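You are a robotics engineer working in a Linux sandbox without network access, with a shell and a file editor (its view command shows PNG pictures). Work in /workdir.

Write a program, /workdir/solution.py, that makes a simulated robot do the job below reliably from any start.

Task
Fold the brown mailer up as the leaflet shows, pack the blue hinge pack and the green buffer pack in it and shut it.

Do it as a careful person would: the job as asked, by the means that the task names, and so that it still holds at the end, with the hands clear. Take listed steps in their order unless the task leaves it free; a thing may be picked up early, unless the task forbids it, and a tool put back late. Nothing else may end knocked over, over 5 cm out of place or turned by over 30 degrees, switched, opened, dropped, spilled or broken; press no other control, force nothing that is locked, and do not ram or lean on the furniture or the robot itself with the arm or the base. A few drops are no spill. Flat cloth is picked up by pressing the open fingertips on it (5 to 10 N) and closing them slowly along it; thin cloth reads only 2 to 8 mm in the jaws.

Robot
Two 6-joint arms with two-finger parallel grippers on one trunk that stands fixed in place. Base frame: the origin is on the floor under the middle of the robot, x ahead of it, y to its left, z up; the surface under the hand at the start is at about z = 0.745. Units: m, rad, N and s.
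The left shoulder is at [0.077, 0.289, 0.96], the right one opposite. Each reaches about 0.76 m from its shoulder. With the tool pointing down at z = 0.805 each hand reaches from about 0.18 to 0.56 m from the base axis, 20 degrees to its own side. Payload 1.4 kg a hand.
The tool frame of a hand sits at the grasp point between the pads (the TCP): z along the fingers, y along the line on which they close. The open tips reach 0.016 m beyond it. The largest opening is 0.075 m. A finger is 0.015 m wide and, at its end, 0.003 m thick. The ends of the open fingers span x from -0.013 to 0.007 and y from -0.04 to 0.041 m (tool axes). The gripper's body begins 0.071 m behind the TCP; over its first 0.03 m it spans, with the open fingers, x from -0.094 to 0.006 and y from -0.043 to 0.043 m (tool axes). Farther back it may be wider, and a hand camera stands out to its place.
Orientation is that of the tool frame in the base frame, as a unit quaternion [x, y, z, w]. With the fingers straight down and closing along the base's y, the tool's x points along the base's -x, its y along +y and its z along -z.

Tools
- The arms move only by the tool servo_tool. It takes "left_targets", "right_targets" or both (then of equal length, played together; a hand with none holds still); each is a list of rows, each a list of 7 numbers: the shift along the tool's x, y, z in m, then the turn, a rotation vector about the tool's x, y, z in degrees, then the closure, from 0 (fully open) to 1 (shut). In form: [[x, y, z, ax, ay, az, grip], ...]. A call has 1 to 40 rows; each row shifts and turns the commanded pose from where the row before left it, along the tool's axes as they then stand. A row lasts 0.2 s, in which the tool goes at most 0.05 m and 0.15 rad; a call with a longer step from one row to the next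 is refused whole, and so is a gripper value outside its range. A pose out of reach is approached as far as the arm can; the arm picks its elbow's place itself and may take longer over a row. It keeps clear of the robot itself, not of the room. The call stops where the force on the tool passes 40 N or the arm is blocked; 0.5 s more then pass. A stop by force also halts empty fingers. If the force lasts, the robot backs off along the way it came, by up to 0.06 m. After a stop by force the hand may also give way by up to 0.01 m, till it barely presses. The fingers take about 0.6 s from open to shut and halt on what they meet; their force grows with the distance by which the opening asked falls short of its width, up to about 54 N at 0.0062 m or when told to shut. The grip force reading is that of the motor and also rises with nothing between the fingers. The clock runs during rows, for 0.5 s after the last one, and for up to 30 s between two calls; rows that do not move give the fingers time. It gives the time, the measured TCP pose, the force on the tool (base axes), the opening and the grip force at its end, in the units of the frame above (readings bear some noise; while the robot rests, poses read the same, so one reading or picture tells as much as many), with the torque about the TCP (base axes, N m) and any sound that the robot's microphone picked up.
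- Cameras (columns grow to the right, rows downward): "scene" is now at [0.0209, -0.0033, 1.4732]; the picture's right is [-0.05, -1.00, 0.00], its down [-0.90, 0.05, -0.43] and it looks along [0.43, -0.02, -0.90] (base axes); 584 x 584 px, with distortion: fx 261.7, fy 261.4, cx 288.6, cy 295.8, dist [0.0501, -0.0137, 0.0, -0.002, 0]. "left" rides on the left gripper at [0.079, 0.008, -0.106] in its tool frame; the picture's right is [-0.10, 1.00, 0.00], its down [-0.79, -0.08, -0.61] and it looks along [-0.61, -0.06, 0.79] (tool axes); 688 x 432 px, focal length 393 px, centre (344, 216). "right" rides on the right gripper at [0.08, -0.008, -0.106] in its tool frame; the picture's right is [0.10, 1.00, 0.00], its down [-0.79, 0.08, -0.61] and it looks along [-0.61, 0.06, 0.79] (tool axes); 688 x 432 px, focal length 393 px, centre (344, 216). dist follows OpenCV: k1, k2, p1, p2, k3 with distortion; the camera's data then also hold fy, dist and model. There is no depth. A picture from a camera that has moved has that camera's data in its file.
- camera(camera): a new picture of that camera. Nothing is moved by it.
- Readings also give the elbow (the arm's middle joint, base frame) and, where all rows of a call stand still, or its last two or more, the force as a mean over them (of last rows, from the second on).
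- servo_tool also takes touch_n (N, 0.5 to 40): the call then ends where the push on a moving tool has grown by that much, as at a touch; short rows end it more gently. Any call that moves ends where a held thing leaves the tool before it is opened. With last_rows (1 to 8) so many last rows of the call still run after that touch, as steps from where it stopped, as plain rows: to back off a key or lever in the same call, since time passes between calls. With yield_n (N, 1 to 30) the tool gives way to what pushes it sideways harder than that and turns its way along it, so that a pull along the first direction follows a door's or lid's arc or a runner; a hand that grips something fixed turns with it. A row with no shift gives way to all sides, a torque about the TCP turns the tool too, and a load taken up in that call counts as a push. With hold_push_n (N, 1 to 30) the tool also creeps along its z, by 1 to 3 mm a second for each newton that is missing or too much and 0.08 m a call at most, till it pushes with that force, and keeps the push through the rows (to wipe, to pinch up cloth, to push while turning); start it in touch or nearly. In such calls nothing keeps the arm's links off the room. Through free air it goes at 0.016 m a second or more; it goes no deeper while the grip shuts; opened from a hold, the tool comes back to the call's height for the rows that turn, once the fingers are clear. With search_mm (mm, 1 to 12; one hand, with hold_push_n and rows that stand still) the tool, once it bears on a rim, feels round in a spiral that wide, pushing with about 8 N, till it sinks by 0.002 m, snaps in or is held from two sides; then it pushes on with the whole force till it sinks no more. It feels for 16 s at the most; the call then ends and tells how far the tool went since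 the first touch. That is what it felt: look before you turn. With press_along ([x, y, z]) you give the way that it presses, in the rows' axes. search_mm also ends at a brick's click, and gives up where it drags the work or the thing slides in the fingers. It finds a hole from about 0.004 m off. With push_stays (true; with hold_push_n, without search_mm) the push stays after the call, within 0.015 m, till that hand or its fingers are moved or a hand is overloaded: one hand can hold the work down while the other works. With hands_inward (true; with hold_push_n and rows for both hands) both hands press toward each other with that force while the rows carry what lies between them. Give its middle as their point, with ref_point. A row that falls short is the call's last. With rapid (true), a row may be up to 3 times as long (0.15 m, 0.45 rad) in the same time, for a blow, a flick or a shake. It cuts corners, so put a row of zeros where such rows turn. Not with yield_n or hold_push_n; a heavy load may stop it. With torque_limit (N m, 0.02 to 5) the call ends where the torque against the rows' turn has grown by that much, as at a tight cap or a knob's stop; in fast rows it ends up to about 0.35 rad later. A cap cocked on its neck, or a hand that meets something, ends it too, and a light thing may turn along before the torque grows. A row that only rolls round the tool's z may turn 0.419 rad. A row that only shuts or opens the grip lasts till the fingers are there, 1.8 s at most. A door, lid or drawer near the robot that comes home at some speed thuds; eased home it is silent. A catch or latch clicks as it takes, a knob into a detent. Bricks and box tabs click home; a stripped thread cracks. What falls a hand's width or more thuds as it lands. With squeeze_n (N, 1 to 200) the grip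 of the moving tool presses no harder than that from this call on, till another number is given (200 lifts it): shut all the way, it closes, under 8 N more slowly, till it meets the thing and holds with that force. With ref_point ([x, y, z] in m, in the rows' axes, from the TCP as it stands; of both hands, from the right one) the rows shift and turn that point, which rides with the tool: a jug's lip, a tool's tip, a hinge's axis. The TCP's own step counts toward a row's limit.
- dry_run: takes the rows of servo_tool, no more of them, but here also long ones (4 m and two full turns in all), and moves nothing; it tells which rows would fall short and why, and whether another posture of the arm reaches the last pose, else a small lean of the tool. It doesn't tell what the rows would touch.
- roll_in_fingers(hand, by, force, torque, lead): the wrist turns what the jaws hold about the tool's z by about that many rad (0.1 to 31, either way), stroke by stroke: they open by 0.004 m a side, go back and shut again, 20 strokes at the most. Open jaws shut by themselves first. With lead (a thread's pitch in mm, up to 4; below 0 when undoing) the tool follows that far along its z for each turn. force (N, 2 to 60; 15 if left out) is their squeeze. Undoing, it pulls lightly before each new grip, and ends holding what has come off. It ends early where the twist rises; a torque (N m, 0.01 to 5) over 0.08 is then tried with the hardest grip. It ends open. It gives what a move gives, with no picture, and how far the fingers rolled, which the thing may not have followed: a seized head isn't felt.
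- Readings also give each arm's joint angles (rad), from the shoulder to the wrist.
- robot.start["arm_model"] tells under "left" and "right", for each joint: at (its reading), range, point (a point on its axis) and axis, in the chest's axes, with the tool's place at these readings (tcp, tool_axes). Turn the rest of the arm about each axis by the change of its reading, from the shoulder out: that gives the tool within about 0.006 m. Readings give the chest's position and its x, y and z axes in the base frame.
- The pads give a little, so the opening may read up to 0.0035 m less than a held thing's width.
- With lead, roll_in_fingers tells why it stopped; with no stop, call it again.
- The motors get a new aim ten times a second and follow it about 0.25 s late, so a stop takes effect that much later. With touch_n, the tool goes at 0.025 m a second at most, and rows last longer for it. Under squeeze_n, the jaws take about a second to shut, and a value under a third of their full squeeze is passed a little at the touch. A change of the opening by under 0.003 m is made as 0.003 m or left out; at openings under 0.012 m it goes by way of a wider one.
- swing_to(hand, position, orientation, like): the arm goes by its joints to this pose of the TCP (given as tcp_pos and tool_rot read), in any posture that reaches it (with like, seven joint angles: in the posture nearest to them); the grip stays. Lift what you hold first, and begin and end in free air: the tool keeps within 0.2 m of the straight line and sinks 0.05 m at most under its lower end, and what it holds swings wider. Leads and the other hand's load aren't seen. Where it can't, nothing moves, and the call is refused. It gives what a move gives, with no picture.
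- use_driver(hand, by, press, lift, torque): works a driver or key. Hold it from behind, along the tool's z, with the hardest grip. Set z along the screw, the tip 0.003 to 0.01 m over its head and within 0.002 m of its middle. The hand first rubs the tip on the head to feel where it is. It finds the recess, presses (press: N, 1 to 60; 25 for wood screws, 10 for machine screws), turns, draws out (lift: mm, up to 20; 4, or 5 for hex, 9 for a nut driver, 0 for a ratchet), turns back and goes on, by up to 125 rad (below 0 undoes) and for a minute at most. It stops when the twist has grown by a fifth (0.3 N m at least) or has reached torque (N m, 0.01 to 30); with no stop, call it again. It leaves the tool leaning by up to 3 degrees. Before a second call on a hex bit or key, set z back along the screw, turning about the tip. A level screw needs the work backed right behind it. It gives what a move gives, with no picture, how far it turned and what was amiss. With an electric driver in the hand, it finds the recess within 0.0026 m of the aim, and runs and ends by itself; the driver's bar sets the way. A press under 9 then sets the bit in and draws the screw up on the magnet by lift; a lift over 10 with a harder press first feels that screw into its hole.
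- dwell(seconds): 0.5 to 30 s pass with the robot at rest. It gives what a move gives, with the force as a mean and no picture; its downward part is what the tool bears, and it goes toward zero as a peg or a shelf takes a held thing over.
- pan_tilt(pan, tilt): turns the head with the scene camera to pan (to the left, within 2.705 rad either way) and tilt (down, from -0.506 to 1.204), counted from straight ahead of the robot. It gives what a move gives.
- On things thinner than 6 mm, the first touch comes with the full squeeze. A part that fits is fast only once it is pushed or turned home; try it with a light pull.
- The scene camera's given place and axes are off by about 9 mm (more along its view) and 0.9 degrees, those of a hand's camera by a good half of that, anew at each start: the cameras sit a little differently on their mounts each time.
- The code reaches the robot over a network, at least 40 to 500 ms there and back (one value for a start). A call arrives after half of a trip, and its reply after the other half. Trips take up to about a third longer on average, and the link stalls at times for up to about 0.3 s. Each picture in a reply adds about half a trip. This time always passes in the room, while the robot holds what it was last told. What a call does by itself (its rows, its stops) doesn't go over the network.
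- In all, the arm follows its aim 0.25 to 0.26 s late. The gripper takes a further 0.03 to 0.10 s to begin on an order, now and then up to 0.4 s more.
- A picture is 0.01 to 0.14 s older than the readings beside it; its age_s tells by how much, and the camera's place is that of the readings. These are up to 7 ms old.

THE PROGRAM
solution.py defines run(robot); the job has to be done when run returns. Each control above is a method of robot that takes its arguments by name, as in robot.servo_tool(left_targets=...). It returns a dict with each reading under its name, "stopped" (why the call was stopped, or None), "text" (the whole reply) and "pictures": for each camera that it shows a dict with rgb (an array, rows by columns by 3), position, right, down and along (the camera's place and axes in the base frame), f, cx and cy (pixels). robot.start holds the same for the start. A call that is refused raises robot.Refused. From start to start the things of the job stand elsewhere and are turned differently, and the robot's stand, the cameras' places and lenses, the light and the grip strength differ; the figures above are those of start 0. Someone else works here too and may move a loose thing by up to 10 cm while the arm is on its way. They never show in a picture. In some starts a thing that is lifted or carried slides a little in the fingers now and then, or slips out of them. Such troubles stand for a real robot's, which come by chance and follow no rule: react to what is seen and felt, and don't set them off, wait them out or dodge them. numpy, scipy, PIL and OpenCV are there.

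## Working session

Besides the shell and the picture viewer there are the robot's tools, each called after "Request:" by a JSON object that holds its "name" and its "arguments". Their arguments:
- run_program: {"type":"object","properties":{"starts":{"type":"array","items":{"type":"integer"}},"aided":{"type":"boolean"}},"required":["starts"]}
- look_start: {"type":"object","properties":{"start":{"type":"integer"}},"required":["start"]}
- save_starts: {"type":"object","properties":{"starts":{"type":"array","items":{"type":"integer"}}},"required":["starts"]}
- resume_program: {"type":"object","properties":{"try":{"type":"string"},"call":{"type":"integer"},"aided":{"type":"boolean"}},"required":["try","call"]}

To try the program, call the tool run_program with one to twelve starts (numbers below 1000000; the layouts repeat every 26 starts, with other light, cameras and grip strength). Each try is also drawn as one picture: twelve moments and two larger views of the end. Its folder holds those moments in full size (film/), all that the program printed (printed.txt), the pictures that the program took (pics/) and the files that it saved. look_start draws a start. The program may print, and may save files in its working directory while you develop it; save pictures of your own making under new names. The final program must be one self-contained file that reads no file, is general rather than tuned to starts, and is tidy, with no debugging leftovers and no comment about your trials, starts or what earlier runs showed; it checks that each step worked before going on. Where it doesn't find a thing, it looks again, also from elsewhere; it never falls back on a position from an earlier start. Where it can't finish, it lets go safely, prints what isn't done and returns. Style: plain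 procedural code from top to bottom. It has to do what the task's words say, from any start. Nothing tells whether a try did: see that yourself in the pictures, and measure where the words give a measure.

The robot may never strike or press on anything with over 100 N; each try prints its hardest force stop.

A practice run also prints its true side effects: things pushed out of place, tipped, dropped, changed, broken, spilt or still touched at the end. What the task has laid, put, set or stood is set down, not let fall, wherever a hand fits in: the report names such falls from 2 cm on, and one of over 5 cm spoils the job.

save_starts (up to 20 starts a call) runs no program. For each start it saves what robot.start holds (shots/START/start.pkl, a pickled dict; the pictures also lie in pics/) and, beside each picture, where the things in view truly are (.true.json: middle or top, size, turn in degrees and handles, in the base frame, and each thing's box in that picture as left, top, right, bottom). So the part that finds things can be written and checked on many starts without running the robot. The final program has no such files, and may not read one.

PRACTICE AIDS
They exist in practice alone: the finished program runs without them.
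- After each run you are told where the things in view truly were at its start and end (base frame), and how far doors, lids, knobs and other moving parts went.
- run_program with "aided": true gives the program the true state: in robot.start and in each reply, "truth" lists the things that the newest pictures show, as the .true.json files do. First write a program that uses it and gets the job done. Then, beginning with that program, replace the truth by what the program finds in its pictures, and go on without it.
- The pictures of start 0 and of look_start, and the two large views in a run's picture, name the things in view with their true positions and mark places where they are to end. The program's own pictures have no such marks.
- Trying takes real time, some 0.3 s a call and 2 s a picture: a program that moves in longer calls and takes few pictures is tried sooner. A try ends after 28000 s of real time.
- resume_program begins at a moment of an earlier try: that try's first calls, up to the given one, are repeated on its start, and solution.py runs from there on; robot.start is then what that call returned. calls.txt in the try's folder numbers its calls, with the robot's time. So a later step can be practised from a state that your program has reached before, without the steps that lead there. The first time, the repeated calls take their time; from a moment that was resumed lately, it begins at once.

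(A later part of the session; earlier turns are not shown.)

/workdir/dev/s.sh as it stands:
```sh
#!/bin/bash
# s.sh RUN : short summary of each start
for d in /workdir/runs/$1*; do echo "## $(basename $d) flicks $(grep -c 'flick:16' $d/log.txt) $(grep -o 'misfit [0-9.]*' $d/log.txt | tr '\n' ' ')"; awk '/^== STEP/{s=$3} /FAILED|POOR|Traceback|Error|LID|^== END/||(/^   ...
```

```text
truly, at the start (base frame, m): brown mailer middle [0.325, 0.025, 0.746], turned -90.0 degrees; blue hinge pack middle [0.331, 0.387, 0.755], turned 91.0 degrees; brown mailer inside top [0.329, 0.025, 0.748], turned -90.0 degrees; green buffer pack middle [0.36, -0.304, 0.754], turned -89.0 degrees; brown mailer right front ear middle [0.226, -0.11, 0.746], turned to -0.0 degrees (shut 90.0, open 0.0); brown mailer left outer wall middle [0.325, 0.167, 0.746], turned to 0.0 degrees (shut 90.0, open 0.0); brown mailer left wall top middle [0.325, 0.205, 0.746], turned to 0.0 degrees (shut 90.0, open 0.0); brown mailer right outer wall middle [0.325, -0.117, 0.746], turned to 0.0 degrees (shut 90.0, open 0.0); brown mailer left front ear middle [0.226, 0.16, 0.746], turned to -0.0 degrees (shut 90.0, open 0.0); brown mailer left inner wall middle [0.325, 0.242, 0.746], turned to 0.0 degrees (shut 90.0, open 0.0); brown mailer right wall top middle [0.325, -0.155, 0.746], turned to 0.0 degrees (shut 90.0, open 0.0); brown mailer front wall middle [0.225, 0.025, 0.746], turned to 0.0 degrees (shut 90.0, open 0.0); brown mailer right inner wall middle [0.325, -0.192, 0.746], turned to 0.0 degrees (shut 90.0, open 0.0); brown mailer left back ear middle [0.424, 0.16, 0.746], turned to 0.0 degrees (shut 90.0, open 0.0); brown mailer right back ear middle [0.424, -0.11, 0.746], turned to 0.0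 degrees (shut 90.0, open 0.0); brown mailer back wall middle [0.426, 0.025, 0.746], turned to -0.0 degrees (shut 90.0, open 0.0)
truly, at the end (base frame, m): brown mailer left wall top middle [0.422, 0.102, 0.814], turned to 90.7 degrees (shut 90.0, open 0.0); brown mailer left outer wall middle [0.422, 0.105, 0.781], turned to 89.6 degrees (shut 90.0, open 0.0); brown mailer right wall top middle [0.428, -0.108, 0.815], turned to 86.8 degrees (shut 90.0, open 0.0); brown mailer left inner wall middle [0.422, 0.098, 0.781], turned to 88.7 degrees (shut 90.0, open 0.0); brown mailer left lid wing middle [0.422, 0.092, 0.787], turned to 94.3 degrees (shut 90.0, open 0.0); brown mailer right outer wall middle [0.428, -0.112, 0.781], turned to 89.6 degrees (shut 90.0, open 0.0); brown mailer right inner wall middle [0.428, -0.105, 0.781], turned to 92.6 degrees (shut 90.0, open 0.0); brown mailer right lid wing middle [0.428, -0.099, 0.787], turned to 92.5 degrees (shut 90.0, open 0.0); brown mailer front wall middle [0.358, -0.005, 0.78], turned to 89.2 degrees (shut 90.0, open 0.0); brown mailer lid middle [0.425, -0.003, 0.812], turned to 90.9 degrees (shut 90.0, open 0.0)
truly, parts that move: brown mailer right front ear turns from 90 (shut) to 0 (open) degrees: -0 at the start, -3.1 to 122.9 on the way, 89.6 at the end; brown mailer left outer wall turns from 90 (shut) to 0 (open) degrees: 0 at the start, 0 to 90.4 on the way, 89.6 at the end; brown mailer left wall top turns from 90 (shut) to 0 (open) degrees: 0 at the start, 0 to 94.1 on the way, 90.7 at the end; brown mailer right outer wall turns from 90 (shut) to 0 (open) degrees: 0 at the start, 0 to 94.8 on the way, 89.6 at the end; brown mailer left front ear turns from 90 (shut) to 0 (open) degrees: -0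 at the start, -3.1 to 154.7 on the way, 89.6 at the end; brown mailer left inner wall turns from 90 (shut) to 0 (open) degrees: 0 at the start, 0 to 106.1 on the way, 88.7 at the end; brown mailer right wall top turns from 90 (shut) to 0 (open) degrees: 0 at the start, -0.2 to 90 on the way, 86.8 at the end; brown mailer front wall turns from 90 (shut) to 0 (open) degrees: 0 at the start, 0 to 136.8 on the way, 89.2 at the end

start 124: the program ran to its end; ended at 1587 s after 625 calls; force stops 0; side effects: none; picture: runs/085_start124/film.png
truly, at the start (base frame, m): brown mailer middle [0.425, -0.025, 0.746], turned -90.0 degrees; blue hinge pack middle [0.471, 0.326, 0.755], turned -110.0 degrees; brown mailer inside top [0.429, -0.025, 0.748], turned -90.0 degrees; green buffer pack middle [0.493, -0.383, 0.754], turned -87.0 degrees; brown mailer left front ear middle [0.326, 0.11, 0.746], turned to -0.0 degrees (shut 90.0, open 0.0); brown mailer right front ear middle [0.326, -0.16, 0.746], turned to -0.0 degrees (shut 90.0, open 0.0); brown mailer front wall middle [0.325, -0.025, 0.746], turned to 0.0 degrees (shut 90.0, open 0.0); brown mailer left outer wall middle [0.425, 0.117, 0.746], turned to 0.0 degrees (shut 90.0, open 0.0); brown mailer left wall top middle [0.425, 0.155, 0.746], turned to 0.0 degrees (shut 90.0, open 0.0); brown mailer right outer wall middle [0.425, -0.167, 0.746], turned to 0.0 degrees (shut 90.0, open 0.0); brown mailer left inner wall middle [0.425, 0.192, 0.746], turned to 0.0 degrees (shut 90.0, open 0.0); brown mailer right wall top middle [0.425, -0.205, 0.746], turned to 0.0 degrees (shut 90.0, open 0.0); brown mailer right inner wall middle [0.425, -0.242, 0.746], turned to 0.0 degrees (shut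 90.0, open 0.0); brown mailer left back ear middle [0.524, 0.11, 0.746], turned to 0.0 degrees (shut 90.0, open 0.0); brown mailer right back ear middle [0.524, -0.16, 0.746], turned to 0.0 degrees (shut 90.0, open 0.0); brown mailer back wall middle [0.526, -0.025, 0.746], turned to -0.0 degrees (shut 90.0, open 0.0)
truly, at the end (base frame, m): brown mailer left wall top middle [0.408, 0.106, 0.815], turned to 87.3 degrees (shut 90.0, open 0.0); brown mailer right wall top middle [0.413, -0.105, 0.815], turned to 89.6 degrees (shut 90.0, open 0.0); brown mailer left outer wall middle [0.407, 0.109, 0.781], turned to 89.6 degrees (shut 90.0, open 0.0); brown mailer left inner wall middle [0.408, 0.102, 0.781], turned to 92.1 degrees (shut 90.0, open 0.0); brown mailer right outer wall middle [0.413, -0.108, 0.781], turned to 89.6 degrees (shut 90.0, open 0.0); brown mailer left lid wing middle [0.408, 0.095, 0.787], turned to 94.8 degrees (shut 90.0, open 0.0); brown mailer right inner wall middle [0.413, -0.101, 0.781], turned to 89.8 degrees (shut 90.0, open 0.0); brown mailer right lid wing middle [0.413, -0.096, 0.787], turned to 90.9 degrees (shut 90.0, open 0.0); brown mailer front wall middle [0.343, -0.001, 0.78], turned to 89.3 degrees (shut 90.0, open 0.0); brown mailer lid middle [0.411, 0.0, 0.812], turned to 90.9 degrees (shut 90.0, open 0.0)
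truly, parts that move: brown mailer left front ear turns from 90 (shut) to 0 (open) degrees: -0 at the start, -2.7 to 124.4 on the way, 89.6 at the end; brown mailer right front ear turns from 90 (shut) to 0 (open) degrees: -0 at the start, -2.7 to 153.6 on the way, 89.6 at the end; brown mailer front wall turns from 90 (shut) to 0 (open) degrees: 0 at the start, 0 to 136.6 on the way, 89.3 at the end; brown mailer left outer wall turns from 90 (shut) to 0 (open) degrees: 0 at the start, 0 to 94.5 on the way, 89.6 at the end; brown mailer left wall top turns from 90 (shut) to 0 (open) degrees: 0 at the start, -0.3 to 90.1 on the way, 87.3 at the end; brown mailer right outer wall turns from 90 (shut) to 0 (open) degrees: 0 at the start, 0 to 90.4 on the way, 89.6 at the end; brown mailer left inner wall turns from 90 (shut) to 0 (open) degrees: 0 at the start, 0 to 110.8 on the way, 92.1 at the end; brown mailer right wall top turns from 90 (shut) to 0 (open) degrees: 0 at the start, 0 to 95.3 on the way, 89.6 at the end

start 125: the program ran to its end; ended at 1218 s after 479 calls; force stops 0; side effects: none; picture: runs/085_start125/film.png
truly, at the start (base frame, m): brown mailer middle [0.375, 0.025, 0.746], turned -90.0 degrees; blue hinge pack middle [0.369, 0.388, 0.755], turned 45.0 degrees; brown mailer inside top [0.379, 0.025, 0.748], turned -90.0 degrees; green buffer pack middle [0.391, -0.333, 0.754], turned -66.0 degrees; brown mailer right front ear middle [0.276, -0.11, 0.746], turned to -0.0 degrees (shut 90.0, open 0.0); brown mailer right outer wall middle [0.375, -0.117, 0.746], turned to 0.0 degrees (shut 90.0, open 0.0); brown mailer right wall top middle [0.375, -0.155, 0.746], turned to 0.0 degrees (shut 90.0, open 0.0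); brown mailer right inner wall middle [0.375, -0.192, 0.746], turned to 0.0 degrees (shut 90.0, open 0.0); brown mailer left front ear middle [0.276, 0.16, 0.746], turned to -0.0 degrees (shut 90.0, open 0.0); brown mailer front wall middle [0.275, 0.025, 0.746], turned to 0.0 degrees (shut 90.0, open 0.0); brown mailer left outer wall middle [0.375, 0.167, 0.746], turned to 0.0 degrees (shut 90.0, open 0.0); brown mailer right back ear middle [0.474, -0.11, 0.746], turned to 0.0 degrees (shut 90.0, open 0.0); brown mailer left wall top middle [0.375, 0.205, 0.746], turned to 0.0 degrees (shut 90.0, open 0.0); brown mailer left inner wall middle [0.375, 0.242, 0.746], turned to 0.0 degrees (shut 90.0, open 0.0); brown mailer back wall middle [0.476, 0.025, 0.746], turned to -0.0 degrees (shut 90.0, open 0.0); brown mailer left back ear middle [0.474, 0.16, 0.746], turned to 0.0 degrees (shut 90.0, open 0.0)
truly, at the end (base frame, m): brown mailer left wall top middle [0.42, 0.106, 0.815], turned to 90.2 degrees (shut 90.0, open 0.0); brown mailer right wall top middle [0.426, -0.104, 0.815], turned to 86.6 degrees (shut 90.0, open 0.0); brown mailer left outer wall middle [0.42, 0.109, 0.781], turned to 89.6 degrees (shut 90.0, open 0.0); brown mailer left inner wall middle [0.42, 0.102, 0.781], turned to 89.2 degrees (shut 90.0, open 0.0); brown mailer right outer wall middle [0.426, -0.108, 0.781], turned to 89.6 degrees (shut 90.0, open 0.0); brown mailer left lid wing middle [0.42, 0.096, 0.787], turned to 93.9 degrees (shut 90.0, open 0.0); brown mailer right inner wall middle [0.426, -0.101, 0.781], turned to 92.7 degrees (shut 90.0, open 0.0); brown mailer right lid wing middle [0.426, -0.096, 0.787], turned to 90.1 degrees (shut 90.0, open 0.0); brown mailer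 front wall middle [0.356, -0.001, 0.78], turned to 89.2 degrees (shut 90.0, open 0.0); brown mailer lid middle [0.423, 0.001, 0.812], turned to 90.9 degrees (shut 90.0, open 0.0)
truly, parts that move: brown mailer right front ear turns from 90 (shut) to 0 (open) degrees: -0 at the start, -3.1 to 124.4 on the way, 89.6 at the end; brown mailer right outer wall turns from 90 (shut) to 0 (open) degrees: 0 at the start, -0.1 to 95.2 on the way, 89.6 at the end; brown mailer right wall top turns from 90 (shut) to 0 (open) degrees: 0 at the start, -0.2 to 89.9 on the way, 86.6 at the end; brown mailer right inner wall turns from 90 (shut) to 0 (open) degrees: 0 at the start, 0 to 109.9 on the way, 92.7 at the end; brown mailer left front ear turns from 90 (shut) to 0 (open) degrees: -0 at the start, -3.1 to 154.8 on the way, 89.6 at the end; brown mailer front wall turns from 90 (shut) to 0 (open) degrees: 0 at the start, 0 to 136.8 on the way, 89.2 at the end; brown mailer left outer wall turns from 90 (shut) to 0 (open) degrees: 0 at the start, 0 to 90.4 on the way, 89.6 at the end; brown mailer right back ear turns from 90 (shut) to 0 (open) degrees: 0 at the start, -13.9 to 130.7 on the way, 89.6 at the end

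start 126: the program ran to its end; ended at 1204 s after 458 calls; force stops 0; side effects: none; picture: runs/085_start126/film.png
truly, at the start (base frame, m): brown mailer middle [0.375, -0.075, 0.746], turned -90.0 degrees; blue hinge pack middle [0.362, 0.272, 0.755], turned -14.0 degrees; brown mailer inside top [0.379, -0.075, 0.748], turned -90.0 degrees; green buffer pack middle [0.387, -0.427, 0.754], turned -90.0 degrees; brown mailer right outer wall middle [0.375, -0.217, 0.746], turned to 0.0 degrees (shut 90.0, open 0.0); brown mailer left wall top middle [0.375, 0.105, 0.746], turned to 0.0 degrees (shut 90.0, open 0.0); brown mailer left front ear middle [0.276, 0.06, 0.746], turned to -0.0 degrees (shut 90.0, open 0.0); brown mailer left outer wall middle [0.375, 0.067, 0.746], turned to 0.0 degrees (shut 90.0, open 0.0); brown mailer right wall top middle [0.375, -0.255, 0.746], turned to 0.0 degrees (shut 90.0, open 0.0); brown mailer left inner wall middle [0.375, 0.142, 0.746], turned to 0.0 degrees (shut 90.0, open 0.0); brown mailer right front ear middle [0.276, -0.21, 0.746], turned to -0.0 degrees (shut 90.0, open 0.0); brown mailer right inner wall middle [0.375, -0.292, 0.746], turned to 0.0 degrees (shut 90.0, open 0.0); brown mailer right back ear middle [0.474, -0.21, 0.746], turned to 0.0 degrees (shut 90.0, open 0.0); brown mailer front wall middle [0.275, -0.075, 0.746], turned to 0.0 degrees (shut 90.0, open 0.0); brown mailer left back ear middle [0.474, 0.06, 0.746], turned to 0.0 degrees (shut 90.0, open 0.0); brown mailer back wall middle [0.476, -0.075, 0.746], turned to -0.0 degrees (shut 90.0, open 0.0)
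truly, at the end (base frame, m): brown mailer left wall top middle [0.411, 0.113, 0.815], turned to 87.0 degrees (shut 90.0, open 0.0); brown mailer right wall top middle [0.421, -0.097, 0.815], turned to 89.3 degrees (shut 90.0, open 0.0); brown mailer left outer wall middle [0.411, 0.117, 0.781], turned to 89.6 degrees (shut 90.0, open 0.0); brown mailer right outer wall middle [0.421, -0.1, 0.781], turned to 89.6 degrees (shut 90.0, open 0.0); brown mailer left inner wall middle [0.412, 0.109, 0.781], turned to 92.4 degrees (shut 90.0, open 0.0); brown mailer left lid wing middle [0.412, 0.103, 0.787], turned to 94.3 degrees (shut 90.0, open 0.0); brown mailer right inner wall middle [0.421, -0.093, 0.781], turned to 90.1 degrees (shut 90.0, open 0.0); brown mailer right lid wing middle [0.42, -0.088, 0.787], turned to 91.5 degrees (shut 90.0, open 0.0); brown mailer front wall middle [0.349, 0.005, 0.78], turned to 89.2 degrees (shut 90.0, open 0.0); brown mailer lid middle [0.416, 0.008, 0.812], turned to 90.9 degrees (shut 90.0, open 0.0)
truly, parts that move: brown mailer right outer wall turns from 90 (shut) to 0 (open) degrees: 0 at the start, 0 to 90.4 on the way, 89.6 at the end; brown mailer left wall top turns from 90 (shut) to 0 (open) degrees: 0 at the start, -0.2 to 90.6 on the way, 87 at the end; brown mailer left front ear turns from 90 (shut) to 0 (open) degrees: -0 at the start, -3.5 to 124.5 on the way, 89.6 at the end; brown mailer left outer wall turns from 90 (shut) to 0 (open) degrees: 0 at the start, -0.1 to 95.3 on the way, 89.6 at the end; brown mailer right wall top turns from 90 (shut) to 0 (open) degrees: 0 at the start, 0 to 97.8 on the way, 89.3 at the end; brown mailer left inner wall turns from 90 (shut) to 0 (open) degrees: 0 at the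 start, 0 to 111.3 on the way, 92.4 at the end; brown mailer right front ear turns from 90 (shut) to 0 (open) degrees: -0 at the start, -3.5 to 153 on the way, 89.6 at the end; brown mailer right inner wall turns from 90 (shut) to 0 (open) degrees: 0 at the start, 0 to 111.3 on the way, 90.1 at the end

start 127: the program ran to its end; ended at 1148 s after 435 calls; force stops 0; side effects: none; picture: runs/085_start127/film.png
truly, at the start (base frame, m): brown mailer middle [0.375, -0.025, 0.746], turned -90.0 degrees; blue hinge pack middle [0.37, 0.329, 0.755], turned -101.0 degrees; brown mailer inside top [0.379, -0.025, 0.748], turned -90.0 degrees; green buffer pack middle [0.371, -0.362, 0.754], turned -90.0 degrees; brown mailer left front ear middle [0.276, 0.11, 0.746], turned to -0.0 degrees (shut 90.0, open 0.0); brown mailer left outer wall middle [0.375, 0.117, 0.746], turned to 0.0 degrees (shut 90.0, open 0.0); brown mailer left wall top middle [0.375, 0.155, 0.746], turned to 0.0 degrees (shut 90.0, open 0.0); brown mailer left inner wall middle [0.375, 0.192, 0.746], turned to 0.0 degrees (shut 90.0, open 0.0); brown mailer front wall middle [0.275, -0.025, 0.746], turned to 0.0 degrees (shut 90.0, open 0.0); brown mailer left back ear middle [0.474, 0.11, 0.746], turned to 0.0 degrees (shut 90.0, open 0.0); brown mailer back wall middle [0.476, -0.025, 0.746], turned to -0.0 degrees (shut 90.0, open 0.0); brown mailer left lid wing middle [0.576, 0.098, 0.746], turned to 0.0 degrees (shut 90.0, open 0.0); brown mailer right inner wall middle [0.375, -0.242, 0.746], turned to 0.0 degrees (shut 90.0, open 0.0); brown mailer right front ear middle [0.276, -0.16, 0.746], turned to -0.0 degrees (shut 90.0, open 0.0); brown mailer right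 outer wall middle [0.375, -0.167, 0.746], turned to 0.0 degrees (shut 90.0, open 0.0); brown mailer lid middle [0.574, -0.025, 0.746], turned to 0.0 degrees (shut 90.0, open 0.0)
truly, at the end (base frame, m): brown mailer left wall top middle [0.427, 0.109, 0.815], turned to 87.7 degrees (shut 90.0, open 0.0); brown mailer right wall top middle [0.433, -0.101, 0.814], turned to 90.6 degrees (shut 90.0, open 0.0); brown mailer left outer wall middle [0.427, 0.113, 0.781], turned to 89.6 degrees (shut 90.0, open 0.0); brown mailer right outer wall middle [0.433, -0.104, 0.781], turned to 89.6 degrees (shut 90.0, open 0.0); brown mailer left inner wall middle [0.427, 0.105, 0.781], turned to 91.7 degrees (shut 90.0, open 0.0); brown mailer left lid wing middle [0.427, 0.101, 0.787], turned to 91.3 degrees (shut 90.0, open 0.0); brown mailer right inner wall middle [0.433, -0.097, 0.781], turned to 88.8 degrees (shut 90.0, open 0.0); brown mailer right lid wing middle [0.433, -0.093, 0.787], turned to 89.1 degrees (shut 90.0, open 0.0); brown mailer front wall middle [0.363, 0.002, 0.78], turned to 89.2 degrees (shut 90.0, open 0.0); brown mailer lid middle [0.43, 0.004, 0.812], turned to 90.9 degrees (shut 90.0, open 0.0)
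truly, parts that move: brown mailer left front ear turns from 90 (shut) to 0 (open) degrees: -0 at the start, -2.4 to 124.7 on the way, 89.6 at the end; brown mailer left outer wall turns from 90 (shut) to 0 (open) degrees: 0 at the start, 0 to 94.4 on the way, 89.6 at the end; brown mailer left wall top turns from 90 (shut) to 0 (open) degrees: 0 at the start, -0.2 to 90 on the way, 87.7 at the end; brown mailer left inner wall turns from 90 (shut) to 0 (open) degrees: 0 at the start, 0 to 110 on the way, 91.7 at the end; brown mailer front wall turns from 90 (shut) to 0 (open) degrees: 0 at the start, 0 to 136.3 on the way, 89.2 at the end; brown mailer left back ear turns from 90 (shut) to 0 (open) degrees: 0 at the start, -13.8 to 130.9 on the way, 89.6 at the end; brown mailer back wall turns from 90 (shut) to 0 (open) degrees: -0 at the start, -0 to 142.6 on the way, 91.1 at the end; brown mailer left lid wing turns from 90 (shut) to 0 (open) degrees: 0 at the start, -3.3 to 155.3 on the way, 91.3 at the end

start 128: the program ran to its end; ended at 1239 s after 476 calls; force stops 0; side effects: none; picture: runs/085_start128/film.png
truly, at the start (base frame, m): brown mailer middle [0.375, 0.125, 0.746], turned -90.0 degrees; blue hinge pack middle [0.383, 0.48, 0.755], turned -74.0 degrees; brown mailer inside top [0.379, 0.125, 0.748], turned -90.0 degrees; green buffer pack middle [0.447, -0.239, 0.754], turned -84.0 degrees; brown mailer left inner wall middle [0.375, 0.342, 0.746], turned to 0.0 degrees (shut 90.0, open 0.0); brown mailer left front ear middle [0.276, 0.26, 0.746], turned to -0.0 degrees (shut 90.0, open 0.0); brown mailer left wall top middle [0.375, 0.305, 0.746], turned to 0.0 degrees (shut 90.0, open 0.0); brown mailer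 left outer wall middle [0.375, 0.267, 0.746], turned to 0.0 degrees (shut 90.0, open 0.0); brown mailer right inner wall middle [0.375, -0.092, 0.746], turned to 0.0 degrees (shut 90.0, open 0.0); brown mailer right wall top middle [0.375, -0.055, 0.746], turned to 0.0 degrees (shut 90.0, open 0.0); brown mailer left back ear middle [0.474, 0.26, 0.746], turned to 0.0 degrees (shut 90.0, open 0.0); brown mailer right outer wall middle [0.375, -0.017, 0.746], turned to 0.0 degrees (shut 90.0, open 0.0); brown mailer right front ear middle [0.276, -0.01, 0.746], turned to -0.0 degrees (shut 90.0, open 0.0)
truly, at the end (base frame, m): brown mailer right wall top middle [0.395, -0.125, 0.815], turned to 88.0 degrees (shut 90.0, open 0.0); brown mailer left wall top middle [0.412, 0.085, 0.814], turned to 90.8 degrees (shut 90.0, open 0.0); brown mailer right outer wall middle [0.395, -0.128, 0.781], turned to 89.6 degrees (shut 90.0, open 0.0); brown mailer left outer wall middle [0.412, 0.088, 0.781], turned to 89.6 degrees (shut 90.0, open 0.0); brown mailer right inner wall middle [0.395, -0.121, 0.781], turned to 91.4 degrees (shut 90.0, open 0.0); brown mailer right lid wing middle [0.396, -0.115, 0.787], turned to 93.2 degrees (shut 90.0, open 0.0); brown mailer left inner wall middle [0.412, 0.081, 0.781], turned to 88.6 degrees (shut 90.0, open 0.0); brown mailer left lid wing middle [0.411, 0.077, 0.787], turned to 89.1 degrees (shut 90.0, open 0.0); brown mailer front wall middle [0.337, -0.015, 0.78], turned to 89.3 degrees (shut 90.0, open 0.0); brown mailer lid middle [0.404, -0.02, 0.812], turned to 90.9 degrees (shut 90.0, open 0.0)
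truly, parts that move: brown mailer left inner wall turns from 90 (shut) to 0 (open) degrees: 0 at the start, 0 to 109.5 on the way, 88.6 at the end; brown mailer left front ear turns from 90 (shut) to 0 (open) degrees: -0 at the start, -4.8 to 154.2 on the way, 89.6 at the end; brown mailer left wall top turns from 90 (shut) to 0 (open) degrees: 0 at the start, 0 to 98.3 on the way, 90.8 at the end; brown mailer left outer wall turns from 90 (shut) to 0 (open) degrees: 0 at the start, 0 to 90.4 on the way, 89.6 at the end; brown mailer right inner wall turns from 90 (shut) to 0 (open) degrees: 0 at the start, 0 to 111.8 on the way, 91.4 at the end; brown mailer right wall top turns from 90 (shut) to 0 (open) degrees: 0 at the start, -0.2 to 90 on the way, 88 at the end; brown mailer left back ear turns from 90 (shut) to 0 (open) degrees: 0 at the start, -0.9 to 155.9 on the way, 89.6 at the end; brown mailer right outer wall turns from 90 (shut) to 0 (open) degrees: 0 at the start, -0.1 to 94 on the way, 89.6 at the end

start 129: the program ran to its end; ended at 1226 s after 451 calls; force stops 0; side effects: none; picture: runs/085_start129/film.png
truly, at the start (base frame, m): brown mailer middle [0.375, 0.075, 0.746], turned -90.0 degrees; blue hinge pack middle [0.426, 0.423, 0.755], turned 173.0 degrees; brown mailer inside top [0.379, 0.075, 0.748], turned -90.0 degrees; green buffer pack middle [0.407, -0.275, 0.754], turned -79.0 degrees; brown mailer right front ear middle [0.276, -0.06, 0.746], turned to -0.0 degrees (shut 90.0, open 0.0); brown mailer right outer wall middle [0.375, -0.067, 0.746], turned to 0.0 degrees (shut 90.0, open 0.0); brown mailer right wall top middle [0.375, -0.105, 0.746], turned to 0.0 degrees (shut 90.0, open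 0.0); brown mailer right inner wall middle [0.375, -0.142, 0.746], turned to 0.0 degrees (shut 90.0, open 0.0); brown mailer front wall middle [0.275, 0.075, 0.746], turned to 0.0 degrees (shut 90.0, open 0.0); brown mailer right back ear middle [0.474, -0.06, 0.746], turned to 0.0 degrees (shut 90.0, open 0.0); brown mailer left inner wall middle [0.375, 0.292, 0.746], turned to 0.0 degrees (shut 90.0, open 0.0); brown mailer left wall top middle [0.375, 0.255, 0.746], turned to 0.0 degrees (shut 90.0, open 0.0); brown mailer left front ear middle [0.276, 0.21, 0.746], turned to -0.0 degrees (shut 90.0, open 0.0); brown mailer back wall middle [0.476, 0.075, 0.746], turned to -0.0 degrees (shut 90.0, open 0.0); brown mailer left outer wall middle [0.375, 0.217, 0.746], turned to 0.0 degrees (shut 90.0, open 0.0); brown mailer right lid wing middle [0.576, -0.048, 0.746], turned to 0.0 degrees (shut 90.0, open 0.0)
truly, at the end (base frame, m): brown mailer right wall top middle [0.403, -0.107, 0.815], turned to 85.9 degrees (shut 90.0, open 0.0); brown mailer left wall top middle [0.401, 0.103, 0.815], turned to 89.6 degrees (shut 90.0, open 0.0); brown mailer right outer wall middle [0.403, -0.11, 0.781], turned to 89.6 degrees (shut 90.0, open 0.0); brown mailer left outer wall middle [0.401, 0.107, 0.781], turned to 89.6 degrees (shut 90.0, open 0.0); brown mailer right inner wall middle [0.403, -0.103, 0.781], turned to 93.4 degrees (shut 90.0, open 0.0); brown mailer right lid wing middle [0.403, -0.097, 0.787], turned to 94.5 degrees (shut 90.0, open 0.0); brown mailer left inner wall middle [0.401, 0.099, 0.781], turned to 89.8 degrees (shut 90.0, open 0.0); brown mailer left lid wing middle [0.402, 0.093, 0.787], turned to 94.4 degrees (shut 90.0, open 0.0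); brown mailer front wall middle [0.335, -0.002, 0.78], turned to 89.2 degrees (shut 90.0, open 0.0); brown mailer lid middle [0.402, -0.002, 0.812], turned to 90.9 degrees (shut 90.0, open 0.0)
truly, parts that move: brown mailer right front ear turns from 90 (shut) to 0 (open) degrees: -0 at the start, -3.2 to 122.1 on the way, 89.6 at the end; brown mailer right outer wall turns from 90 (shut) to 0 (open) degrees: 0 at the start, -0.1 to 94 on the way, 89.6 at the end; brown mailer right wall top turns from 90 (shut) to 0 (open) degrees: 0 at the start, -0.2 to 89.4 on the way, 85.9 at the end; brown mailer right inner wall turns from 90 (shut) to 0 (open) degrees: 0 at the start, 0 to 112.8 on the way, 93.4 at the end; brown mailer front wall turns from 90 (shut) to 0 (open) degrees: 0 at the start, 0 to 136.9 on the way, 89.2 at the end; brown mailer right back ear turns from 90 (shut) to 0 (open) degrees: 0 at the start, -15.2 to 128.3 on the way, 89.6 at the end; brown mailer left inner wall turns from 90 (shut) to 0 (open) degrees: 0 at the start, 0 to 111.3 on the way, 89.8 at the end; brown mailer left wall top turns from 90 (shut) to 0 (open) degrees: 0 at the start, 0 to 96.3 on the way, 89.6 at the end

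start 130: the program ran to its end; ended at 1231 s after 466 calls; force stops 0; side effects: none; picture: runs/085_start130/film.png
truly, at the start (base frame, m): brown mailer middle [0.325, -0.025, 0.746], turned -90.0 degrees; blue hinge pack middle [0.34, 0.326, 0.755], turned 123.0 degrees; brown mailer inside top [0.329, -0.025, 0.748], turned -90.0 degrees; green buffer pack middle [0.307, -0.35, 0.754], turned -103.0 degrees; brown mailer right wall top middle [0.325, -0.205, 0.746], turned to 0.0 degrees (shut 90.0, open 0.0); brown mailer right outer wall middle [0.325, -0.167, 0.746], turned to 0.0 degrees (shut 90.0, open 0.0); brown mailer right inner wall middle [0.325, -0.242, 0.746], turned to 0.0 degrees (shut 90.0, open 0.0); brown mailer right back ear middle [0.424, -0.16, 0.746], turned to 0.0 degrees (shut 90.0, open 0.0); brown mailer right front ear middle [0.226, -0.16, 0.746], turned to -0.0 degrees (shut 90.0, open 0.0); brown mailer left front ear middle [0.226, 0.11, 0.746], turned to -0.0 degrees (shut 90.0, open 0.0); brown mailer back wall middle [0.426, -0.025, 0.746], turned to -0.0 degrees (shut 90.0, open 0.0); brown mailer right lid wing middle [0.526, -0.148, 0.746], turned to 0.0 degrees (shut 90.0, open 0.0); brown mailer left outer wall middle [0.325, 0.117, 0.746], turned to 0.0 degrees (shut 90.0, open 0.0); brown mailer left wall top middle [0.325, 0.155, 0.746], turned to 0.0 degrees (shut 90.0, open 0.0); brown mailer front wall middle [0.225, -0.025, 0.746], turned to 0.0 degrees (shut 90.0, open 0.0); brown mailer left inner wall middle [0.325, 0.192, 0.746], turned to 0.0 degrees (shut 90.0, open 0.0)
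truly, at the end (base frame, m): brown mailer left wall top middle [0.413, 0.111, 0.815], turned to 86.5 degrees (shut 90.0, open 0.0); brown mailer right wall top middle [0.416, -0.1, 0.815], turned to 90.1 degrees (shut 90.0, open 0.0); brown mailer left outer wall middle [0.413, 0.114, 0.781], turned to 89.6 degrees (shut 90.0, open 0.0); brown mailer left inner wall middle [0.413, 0.107, 0.781], turned to 92.9 degrees (shut 90.0, open 0.0); brown mailer right outer wall middle [0.416, -0.103, 0.781], turned to 89.6 degrees (shut 90.0, open 0.0); brown mailer left lid wing middle [0.413, 0.101, 0.787], turned to 93.3 degrees (shut 90.0, open 0.0); brown mailer right inner wall middle [0.416, -0.096, 0.781], turned to 89.3 degrees (shut 90.0, open 0.0); brown mailer right lid wing middle [0.416, -0.091, 0.787], turned to 90.6 degrees (shut 90.0, open 0.0); brown mailer front wall middle [0.348, 0.004, 0.78], turned to 89.2 degrees (shut 90.0, open 0.0); brown mailer lid middle [0.415, 0.005, 0.812], turned to 90.9 degrees (shut 90.0, open 0.0)
truly, parts that move: brown mailer right wall top turns from 90 (shut) to 0 (open) degrees: 0 at the start, 0 to 96.4 on the way, 90.1 at the end; brown mailer right outer wall turns from 90 (shut) to 0 (open) degrees: 0 at the start, 0 to 90.4 on the way, 89.6 at the end; brown mailer right inner wall turns from 90 (shut) to 0 (open) degrees: 0 at the start, 0 to 109.1 on the way, 89.3 at the end; brown mailer right back ear turns from 90 (shut) to 0 (open) degrees: 0 at the start, -1 to 153.7 on the way, 89.6 at the end; brown mailer right front ear turns from 90 (shut) to 0 (open) degrees: -0 at the start, -2.9 to 155.7 on the way, 89.6 at the end; brown mailer left front ear turns from 90 (shut) to 0 (open) degrees: -0 at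 the start, -2.9 to 127.1 on the way, 89.6 at the end; brown mailer back wall turns from 90 (shut) to 0 (open) degrees: -0 at the start, -0 to 142.6 on the way, 91.1 at the end; brown mailer right lid wing turns from 90 (shut) to 0 (open) degrees: 0 at the start, -0.1 to 153.7 on the way, 90.6 at the end

start 131: the program ran to its end; ended at 1193 s after 447 calls; force stops 0; side effects: none; picture: runs/085_start131/film.png
truly, at the start (base frame, m): brown mailer middle [0.425, -0.025, 0.746], turned -90.0 degrees; blue hinge pack middle [0.486, 0.331, 0.755], turned 13.0 degrees; brown mailer inside top [0.429, -0.025, 0.748], turned -90.0 degrees; green buffer pack middle [0.475, -0.371, 0.754], turned -74.0 degrees; brown mailer right front ear middle [0.326, -0.16, 0.746], turned to -0.0 degrees (shut 90.0, open 0.0); brown mailer front wall middle [0.325, -0.025, 0.746], turned to 0.0 degrees (shut 90.0, open 0.0); brown mailer right outer wall middle [0.425, -0.167, 0.746], turned to 0.0 degrees (shut 90.0, open 0.0); brown mailer right wall top middle [0.425, -0.205, 0.746], turned to 0.0 degrees (shut 90.0, open 0.0); brown mailer right inner wall middle [0.425, -0.242, 0.746], turned to 0.0 degrees (shut 90.0, open 0.0); brown mailer right back ear middle [0.524, -0.16, 0.746], turned to 0.0 degrees (shut 90.0, open 0.0); brown mailer left front ear middle [0.326, 0.11, 0.746], turned to -0.0 degrees (shut 90.0, open 0.0); brown mailer left inner wall middle [0.425, 0.192, 0.746], turned to 0.0 degrees (shut 90.0, open 0.0); brown mailer back wall middle [0.526, -0.025, 0.746], turned to -0.0 degrees (shut 90.0, open 0.0); brown mailer left outer wall middle [0.425, 0.117, 0.746], turned to 0.0 degrees (shut 90.0, open 0.0); brown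 mailer left wall top middle [0.425, 0.155, 0.746], turned to 0.0 degrees (shut 90.0, open 0.0); brown mailer right lid wing middle [0.626, -0.148, 0.746], turned to 0.0 degrees (shut 90.0, open 0.0)
truly, at the end (base frame, m): brown mailer left wall top middle [0.425, 0.09, 0.815], turned to 87.7 degrees (shut 90.0, open 0.0); brown mailer left outer wall middle [0.425, 0.094, 0.781], turned to 89.6 degrees (shut 90.0, open 0.0); brown mailer right wall top middle [0.423, -0.12, 0.814], turned to 90.5 degrees (shut 90.0, open 0.0); brown mailer left inner wall middle [0.425, 0.087, 0.781], turned to 91.7 degrees (shut 90.0, open 0.0); brown mailer left lid wing middle [0.425, 0.081, 0.787], turned to 93.2 degrees (shut 90.0, open 0.0); brown mailer right outer wall middle [0.423, -0.123, 0.781], turned to 89.6 degrees (shut 90.0, open 0.0); brown mailer right inner wall middle [0.423, -0.116, 0.781], turned to 88.9 degrees (shut 90.0, open 0.0); brown mailer right lid wing middle [0.423, -0.112, 0.787], turned to 89.1 degrees (shut 90.0, open 0.0); brown mailer front wall middle [0.357, -0.014, 0.78], turned to 89.3 degrees (shut 90.0, open 0.0); brown mailer lid middle [0.425, -0.015, 0.812], turned to 90.9 degrees (shut 90.0, open 0.0)
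truly, parts that move: brown mailer right front ear turns from 90 (shut) to 0 (open) degrees: -0 at the start, -3.4 to 155.3 on the way, 89.6 at the end; brown mailer front wall turns from 90 (shut) to 0 (open) degrees: 0 at the start, -0.1 to 137 on the way, 89.3 at the end; brown mailer right outer wall turns from 90 (shut) to 0 (open) degrees: 0 at the start, 0 to 90.4 on the way, 89.6 at the end; brown mailer right wall top turns from 90 (shut) to 0 (open) degrees: 0 at the start, 0 to 98.5 on the way, 90.5 at the end; brown mailer right inner wall turns from 90 (shut) to 0 (open) degrees: 0 at the start, 0 to 109.3 on the way, 88.9 at the end; brown mailer right back ear turns from 90 (shut) to 0 (open) degrees: 0 at the start, -0.7 to 155.5 on the way, 89.6 at the end; brown mailer left front ear turns from 90 (shut) to 0 (open) degrees: -0 at the start, -3.4 to 124.8 on the way, 89.6 at the end; brown mailer left inner wall turns from 90 (shut) to 0 (open) degrees: 0 at the start, 0 to 109.8 on the way, 91.7 at the end
```

```bash
cd /workdir && dev/s.sh 085; grep -h EARCHECK runs/085*/log.txt
```

```text
## 085_start120 flicks 4 misfit 1.02 
  [13] 425 LID 39 true 41.2
  [14] 448 LID 85 true 90.9
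  [14] == END t=1184 box [-1 -2  0] -1 B=91 F=89 Lid=91 Tuck=89 lI=89 lO=90 lT=90 lW=94 lbe=90 lfe=90 rI=92 rO=90 rT=87 rW=94 rbe=90 rfe=90
## 085_start121 flicks 3 misfit 1.13 
  [5]   ! 197 stopped in row 13 (right hand): the held thing left the tool; the commanded pose is now the measured one []
  [5]   ! 198 stopped (right hand): the held thing left the tool; the commanded pose is now the measured one []
  [13] 424 LID 41 true 41.1
  [14] 447 LID 87 true 90.9
  [14] == END t=1268 box [ 0 -1  0] 0 B=91 F=89 Lid=91 Tuck=89 lI=90 lO=90 lT=90 lW=94 lbe=90 lfe=90 rI=93 rO=90 rT=87 rW=95 rbe=90 rfe=90
## 085_start122 flicks 3 misfit 1.19 
  [13] 430 LID 37 true 39.1
  [14] 453 LID 89 true 90.9
  [14] == END t=1199 box [-1 -2  0] -1 B=91 F=89 Lid=91 Tuck=89 lI=90 lO=90 lT=89 lW=92 lbe=90 lfe=90 rI=93 rO=90 rT=86 rW=93 rbe=90 rfe=90
## 085_start123 flicks 4 misfit 1.00 
  [13] 419 LID 39 true 40.7
  [14] 442 LID 89 true 90.9
  [14] == END t=1226 box [1 0 0] 0 B=91 F=89 Lid=91 Tuck=89 lI=89 lO=90 lT=91 lW=94 lbe=90 lfe=90 rI=93 rO=90 rT=87 rW=92 rbe=90 rfe=90
## 085_start124 flicks 20 misfit 1.07 
  [1]   ! 85 stopped in row 5 (left hand): the held thing left the tool; the commanded pose is now the measured one []
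  [1] 89 FAILED the back ear has slipped out of the jaws
  [1] 242 FAILED the back ear cannot be lifted
  [13] 602 LID 41 true 40.7
  [14] 625 LID 85 true 90.9
  [14] == END t=1587 box [-2  1  0] -0 B=91 F=89 Lid=91 Tuck=89 lI=92 lO=90 lT=87 lW=95 lbe=90 lfe=90 rI=90 rO=90 rT=90 rW=91 rbe=90 rfe=90
## 085_start125 flicks 3 misfit 0.97 
  [8]   ! 312 stopped in row 5 (left hand): the held thing left the tool; the commanded pose is now the measured one []
  [8] 316 FAILED the blue hinge pack has slipped out of the jaws
  [13] 456 LID 41 true 41.6
  [14] 479 LID 89 true 90.9
  [14] == END t=1218 box [ 0 -1  0] 0 B=91 F=89 Lid=91 Tuck=89 lI=89 lO=90 lT=90 lW=94 lbe=90 lfe=90 rI=93 rO=90 rT=87 rW=90 rbe=90 rfe=90
## 085_start126 flicks 4 misfit 1.14 
  [13] 435 LID 45 true 41.9
  [14] 458 LID 87 true 90.9
  [14] == END t=1204 box [0 0 0] 0 B=91 F=89 Lid=91 Tuck=89 lI=92 lO=90 lT=87 lW=94 lbe=90 lfe=90 rI=90 rO=90 rT=89 rW=92 rbe=90 rfe=90
## 085_start127 flicks 4 misfit 1.05 
  [5]   ! 202 stopped in row 13 (left hand): the held thing left the tool; the commanded pose is now the measured one []
  [5]   ! 203 stopped (left hand): the held thing left the tool; the commanded pose is now the measured one []
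  [13] 412 LID 39 true 40.4
  [14] 435 LID 87 true 90.9
  [14] == END t=1148 box [-1  0  0] 0 B=91 F=89 Lid=91 Tuck=89 lI=92 lO=90 lT=88 lW=91 lbe=90 lfe=90 rI=89 rO=90 rT=91 rW=89 rbe=90 rfe=90
## 085_start128 flicks 4 misfit 1.17 
  [13] 453 LID 35 true 39.9
  [14] 476 LID 83 true 90.9
  [14] == END t=1239 box [ 1 -2  0] -0 B=91 F=89 Lid=91 Tuck=89 lI=89 lO=90 lT=91 lW=89 lbe=90 lfe=90 rI=91 rO=90 rT=88 rW=93 rbe=90 rfe=90
## 085_start129 flicks 4 misfit 1.18 
  [13] 428 LID 41 true 40.3
  [14] 451 LID 83 true 90.9
  [14] == END t=1226 box [ 0 -2  0] -0 B=91 F=89 Lid=91 Tuck=89 lI=90 lO=90 lT=90 lW=94 lbe=90 lfe=90 rI=93 rO=90 rT=86 rW=94 rbe=90 rfe=90
## 085_start130 flicks 3 misfit 0.96 
  [8]   ! 303 stopped in row 5 (left hand): the held thing left the tool; the commanded pose is now the measured one []
  [8] 307 FAILED the blue hinge pack is not in the jaws
  [13] 443 LID 43 true 41.6
  [14] 466 LID 87 true 90.9
  [14] == END t=1230 box [0 0 0] 0 B=91 F=89 Lid=91 Tuck=89 lI=93 lO=90 lT=86 lW=93 lbe=90 lfe=90 rI=89 rO=90 rT=90 rW=91 rbe=90 rfe=90
## 085_start131 flicks 3 misfit 1.12 
  [5]   ! 197 stopped in row 13 (left hand): the held thing left the tool; the commanded pose is now the measured one []
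  [5]   ! 198 stopped (left hand): the held thing left the tool; the commanded pose is now the measured one []
  [13] 424 LID 41 true 40.5
  [14] 447 LID 89 true 90.9
  [14] == END t=1193 box [0 0 0] -1 B=91 F=89 Lid=91 Tuck=89 lI=92 lO=90 lT=88 lW=93 lbe=90 lfe=90 rI=89 rO=90 rT=90 rW=89 rbe=90 rfe=90
153 EARCHECK left patch 2305 mean -0.32 other 0 true 71.2
176 EARCHECK right patch 2128 mean -0.26 other 0 true 70.8
139 EARCHECK left patch 2352 mean -0.20 other 0 true 71.2
162 EARCHECK right patch 2185 mean -0.27 other 0 true 70.4
141 EARCHECK left patch 2196 mean -0.38 other 0 true 70.0
164 EARCHECK right patch 2503 mean -0.35 other 0 true 70.2
146 EARCHECK left patch 2357 mean -0.22 other 0 true 70.3
169 EARCHECK right patch 2325 mean -0.28 other 0 true 69.6
331 EARCHECK left patch 2302 mean -0.28 other 0 true 70.4
354 EARCHECK right patch 2231 mean -0.28 other 0 true 70.5
139 EARCHECK left patch 2095 mean -0.24 other 0 true 70.5
162 EARCHECK right patch 2428 mean -0.33 other 0 true 70.1
146 EARCHECK left patch 2221 mean -0.31 other 0 true 70.3
169 EARCHECK right patch 2452 mean -0.33 other 0 true 71.2
144 EARCHECK left patch 2208 mean -0.28 other 0 true 70.3
167 EARCHECK right patch 2245 mean -0.30 other 0 true 71.9
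162 EARCHECK left patch 2220 mean -0.23 other 0 true 68.2
185 EARCHECK right patch 2457 mean -0.27 other 0 true 68.7
148 EARCHECK left patch 2332 mean -0.20 other 0 true 71.7
171 EARCHECK right patch 2338 mean -0.33 other 0 true 69.0
141 EARCHECK left patch 2666 mean -0.25 other 0 true 72.0
164 EARCHECK right patch 2109 mean -0.25 other 0 true 69.7
139 EARCHECK left patch 2293 mean -0.26 other 0 true 70.5
162 EARCHECK right patch 2240 mean -0.22 other 0 true 70.3
```

```bash
cd /workdir && cat dev/v.sh; dev/v.sh 085_start124 50 130 170 | cut -c1-190
```

```text
#!/bin/bash
# v.sh RUN_startN from to : log lines of these calls
awk -v a=$2 -v b=$3 '$1~/^[0-9]+$/{on=($1>=a&&$1<=b)} on' /workdir/runs/$1/log.txt | grep -v -E "let_go|^ +TRUE" | sed 's/\[ */[/g; s/  */ /g; s/ t=[0-9]*//' | cut -c1-${4:-150}
54 SURVEY raise_end_walls:2 at 434 -23 0.4 moved 0 0 q=0.95 miss=7 extra=0 
55 r bear_on:2 [88 -4 15] e [-2 0 1] 0 F [0 0 0] op 0 | box [0 0 0] 0 
56 r bear_on:3 [88 -5 6] e [-2 -1 3] 1 F [-1 -1 6] op 0 | box [0 0 0] 0 
57 r draw_in_blank:14 [-61 -6 6] e [9 0 3] 2 F [2 1 3] op 0 | box [-130 1 0] 0 
58 r lift_off:3 [-60 5 138] e [1 1 2] 0 F [0 -1 -1] op 0 | box [-130 1 0] 0 
61 SURVEY draw_in_blank:17 at 304 -24 0.1 moved -50 -0 q=0.65 miss=805 extra=10 
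62 r bear_on:2 [19 28 15] e [-1 -2 1] 0 F [1 0 1] op 0 | box [0 0 0] 0 
63 r bear_on:3 [18 32 0] e [-2 2 -3] 1 F [-2 -1 16] op 0 | box [0 0 0] 0 
64 l flick:11 [94 133 25] e [-1 0 0] 0 F [-2 1 1] op 75 | box [0 0 0] 0 
65 l flick:12 [93 135 13] e [-2 1 -1] 1 F [-1 0 6] op 75 | box [0 0 0] 0 
66 l flick:14 [93 129 10] e [-2 24 -3] 5 F [-1 6 6] op 75 | box [0 0 0] 0 
68 l flick:16 [93 113 53] e [-2 19 -2] 5 F [0 4 1] op 75 | box [0 0 0] 0 lbe=42
70 l flick:21 [93 92 68] e [-2 17 5] 4 F [-2 4 6] op 75 | box [0 0 0] 0 lbe=67
71 wait 2 | box [0 0 0] 0 
72 l flick:23 [95 154 89] e [0 0 1] 0 F [0 0 -2] op 75 | box [0 0 0] 0 lbe=35
73 l bend_up_back_ear:6 [105 135 24] e [-3 0 0] 0 F [-1 0 1] op 38 | box [0 0 0] 0 
74 l bend_up_back_ear:7 [105 136 23] e [-4 0 -1] 1 F [1 2 1] op 2 | box [0 0 0] 0 
75 l bend_up_back_ear:8 [110 177 97] e [1 0 2] 0 F [1 0 -1] op 38 | box [0 0 0] 0 
76 r lift_off:3 [16 40 131] e [-2 -1 1] 0 F [0 1 -2] op 0 | box [0 0 0] 0 
81 SURVEY raise_end_walls:7 at 304 -24 0.0 moved 0 0 q=0.64 miss=799 extra=11 lbe=36 
82 l raise_back_wall:3 [113 135 25] e [2 0 1] 0 F [-2 -1 2] op 37 | box [0 0 0] 0 
83 l raise_back_wall:4 [113 136 25] e [1 0 1] 0 F [-1 1 1] op 2 | box [0 0 1] -1 
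 ! 85 stopped in row 5 (left hand): the held thing left the tool; the commanded pose is now the measured one []
89 l raise_back_wall:8 [148 141 34] e [-2 0 -1] 0 F [-2 0 2] op 0 | box [14 -11 29] 4 TILT 25 B=25 lbe=19
89 FAILED the back ear has slipped out of the jaws
98 SURVEY raise_end_walls:2 at 314 -34 4.3 moved -106 -11 q=0.53 miss=991 extra=182 Lid=1 lbe=8 
99 r bear_on:2 [86 41 13] e [-1 1 -1] 0 F [1 0 0] op 0 | box [5 0 29] 0 TILT 25 
100 r bear_on:3 [85 41 6] e [-2 1 3] 1 F [-1 0 10] op 0 | box [5 0 29] 0 TILT 25 
101 r draw_in_blank:14 [58 37 7] e [11 1 4] 2 F [3 0 1] op 0 | box [-14 11 28] -8 TILT 24 
102 r lift_off:3 [58 48 139] e [0 0 2] 0 F [0 0 0] op 0 | box [-14 11 28] -8 TILT 24 
105 SURVEY draw_in_blank:17 at 295 -24 -3.2 moved 1 10 q=0.51 miss=1424 extra=169 Lid=1 lbe=8 
106 r bear_on:2 [23 25 18] e [3 -5 4] 1 F [1 0 2] op 0 | box [6 3 19] 2 TILT 16 F=2
107 r bear_on:3 [17 32 0] e [-3 2 -3] 1 F [-1 1 15] op 0 | box [4 4 0] 3 
108 l flick:11 [96 133 27] e [1 -1 2] 0 F [0 0 1] op 73 | box [4 4 0] 3 B=17 lbe=-1
109 l flick:12 [96 133 15] e [1 -1 1] 1 F [0 -1 3] op 73 | box [4 4 0] 3 B=0
110 l flick:14 [96 116 14] e [1 11 -1] 2 F [-1 2 2] op 73 | box [4 4 0] 3 
112 l flick:16 [93 94 59] e [-2 0 2] 0 F [0 1 -1] op 73 | box [4 4 0] 3 B=5 lbe=10
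114 l flick:20 [96 144 84] e [1 -1 1] 0 F [0 0 -1] op 73 | box [4 4 0] 3 
115 l flick:11 [93 133 24] e [-2 0 0] 0 F [0 -1 1] op 73 | box [4 4 0] 3 lbe=5
116 l flick:12 [94 134 15] e [-1 0 1] 0 F [1 0 6] op 73 | box [4 4 0] 3 B=0 lbe=0
117 l flick:14 [95 115 14] e [0 10 -1] 2 F [-1 2 1] op 73 | box [4 4 0] 3 
119 l flick:16 [94 96 59] e [-1 1 2] 0 F [0 0 -1] op 73 | box [4 4 0] 3 B=4 lbe=10
121 l flick:20 [96 145 83] e [1 1 0] 0 F [1 0 0] op 73 | box [4 4 0] 3 
122 l flick:11 [93 134 26] e [-2 0 1] 0 F [0 0 0] op 73 | box [4 4 0] 3 lbe=7
123 l flick:12 [94 134 15] e [-1 0 1] 0 F [-2 2 4] op 73 | box [4 4 0] 3 B=0 lbe=0
124 l flick:14 [95 116 14] e [0 11 -1] 2 F [-1 3 3] op 73 | box [4 4 0] 3 
126 l flick:16 [95 94 58] e [0 0 0] 0 F [-1 0 -1] op 73 | box [4 4 0] 3 B=4 lbe=10
128 l flick:20 [95 145 84] e [0 0 1] 0 F [1 -1 -1] op 73 | box [4 4 0] 3 
129 l flick:21 [94 76 64] e [-1 1 0] 0 F [-2 1 0] op 73 | box [4 4 0] 3 
130 wait 2 | box [4 4 0] 3 
```

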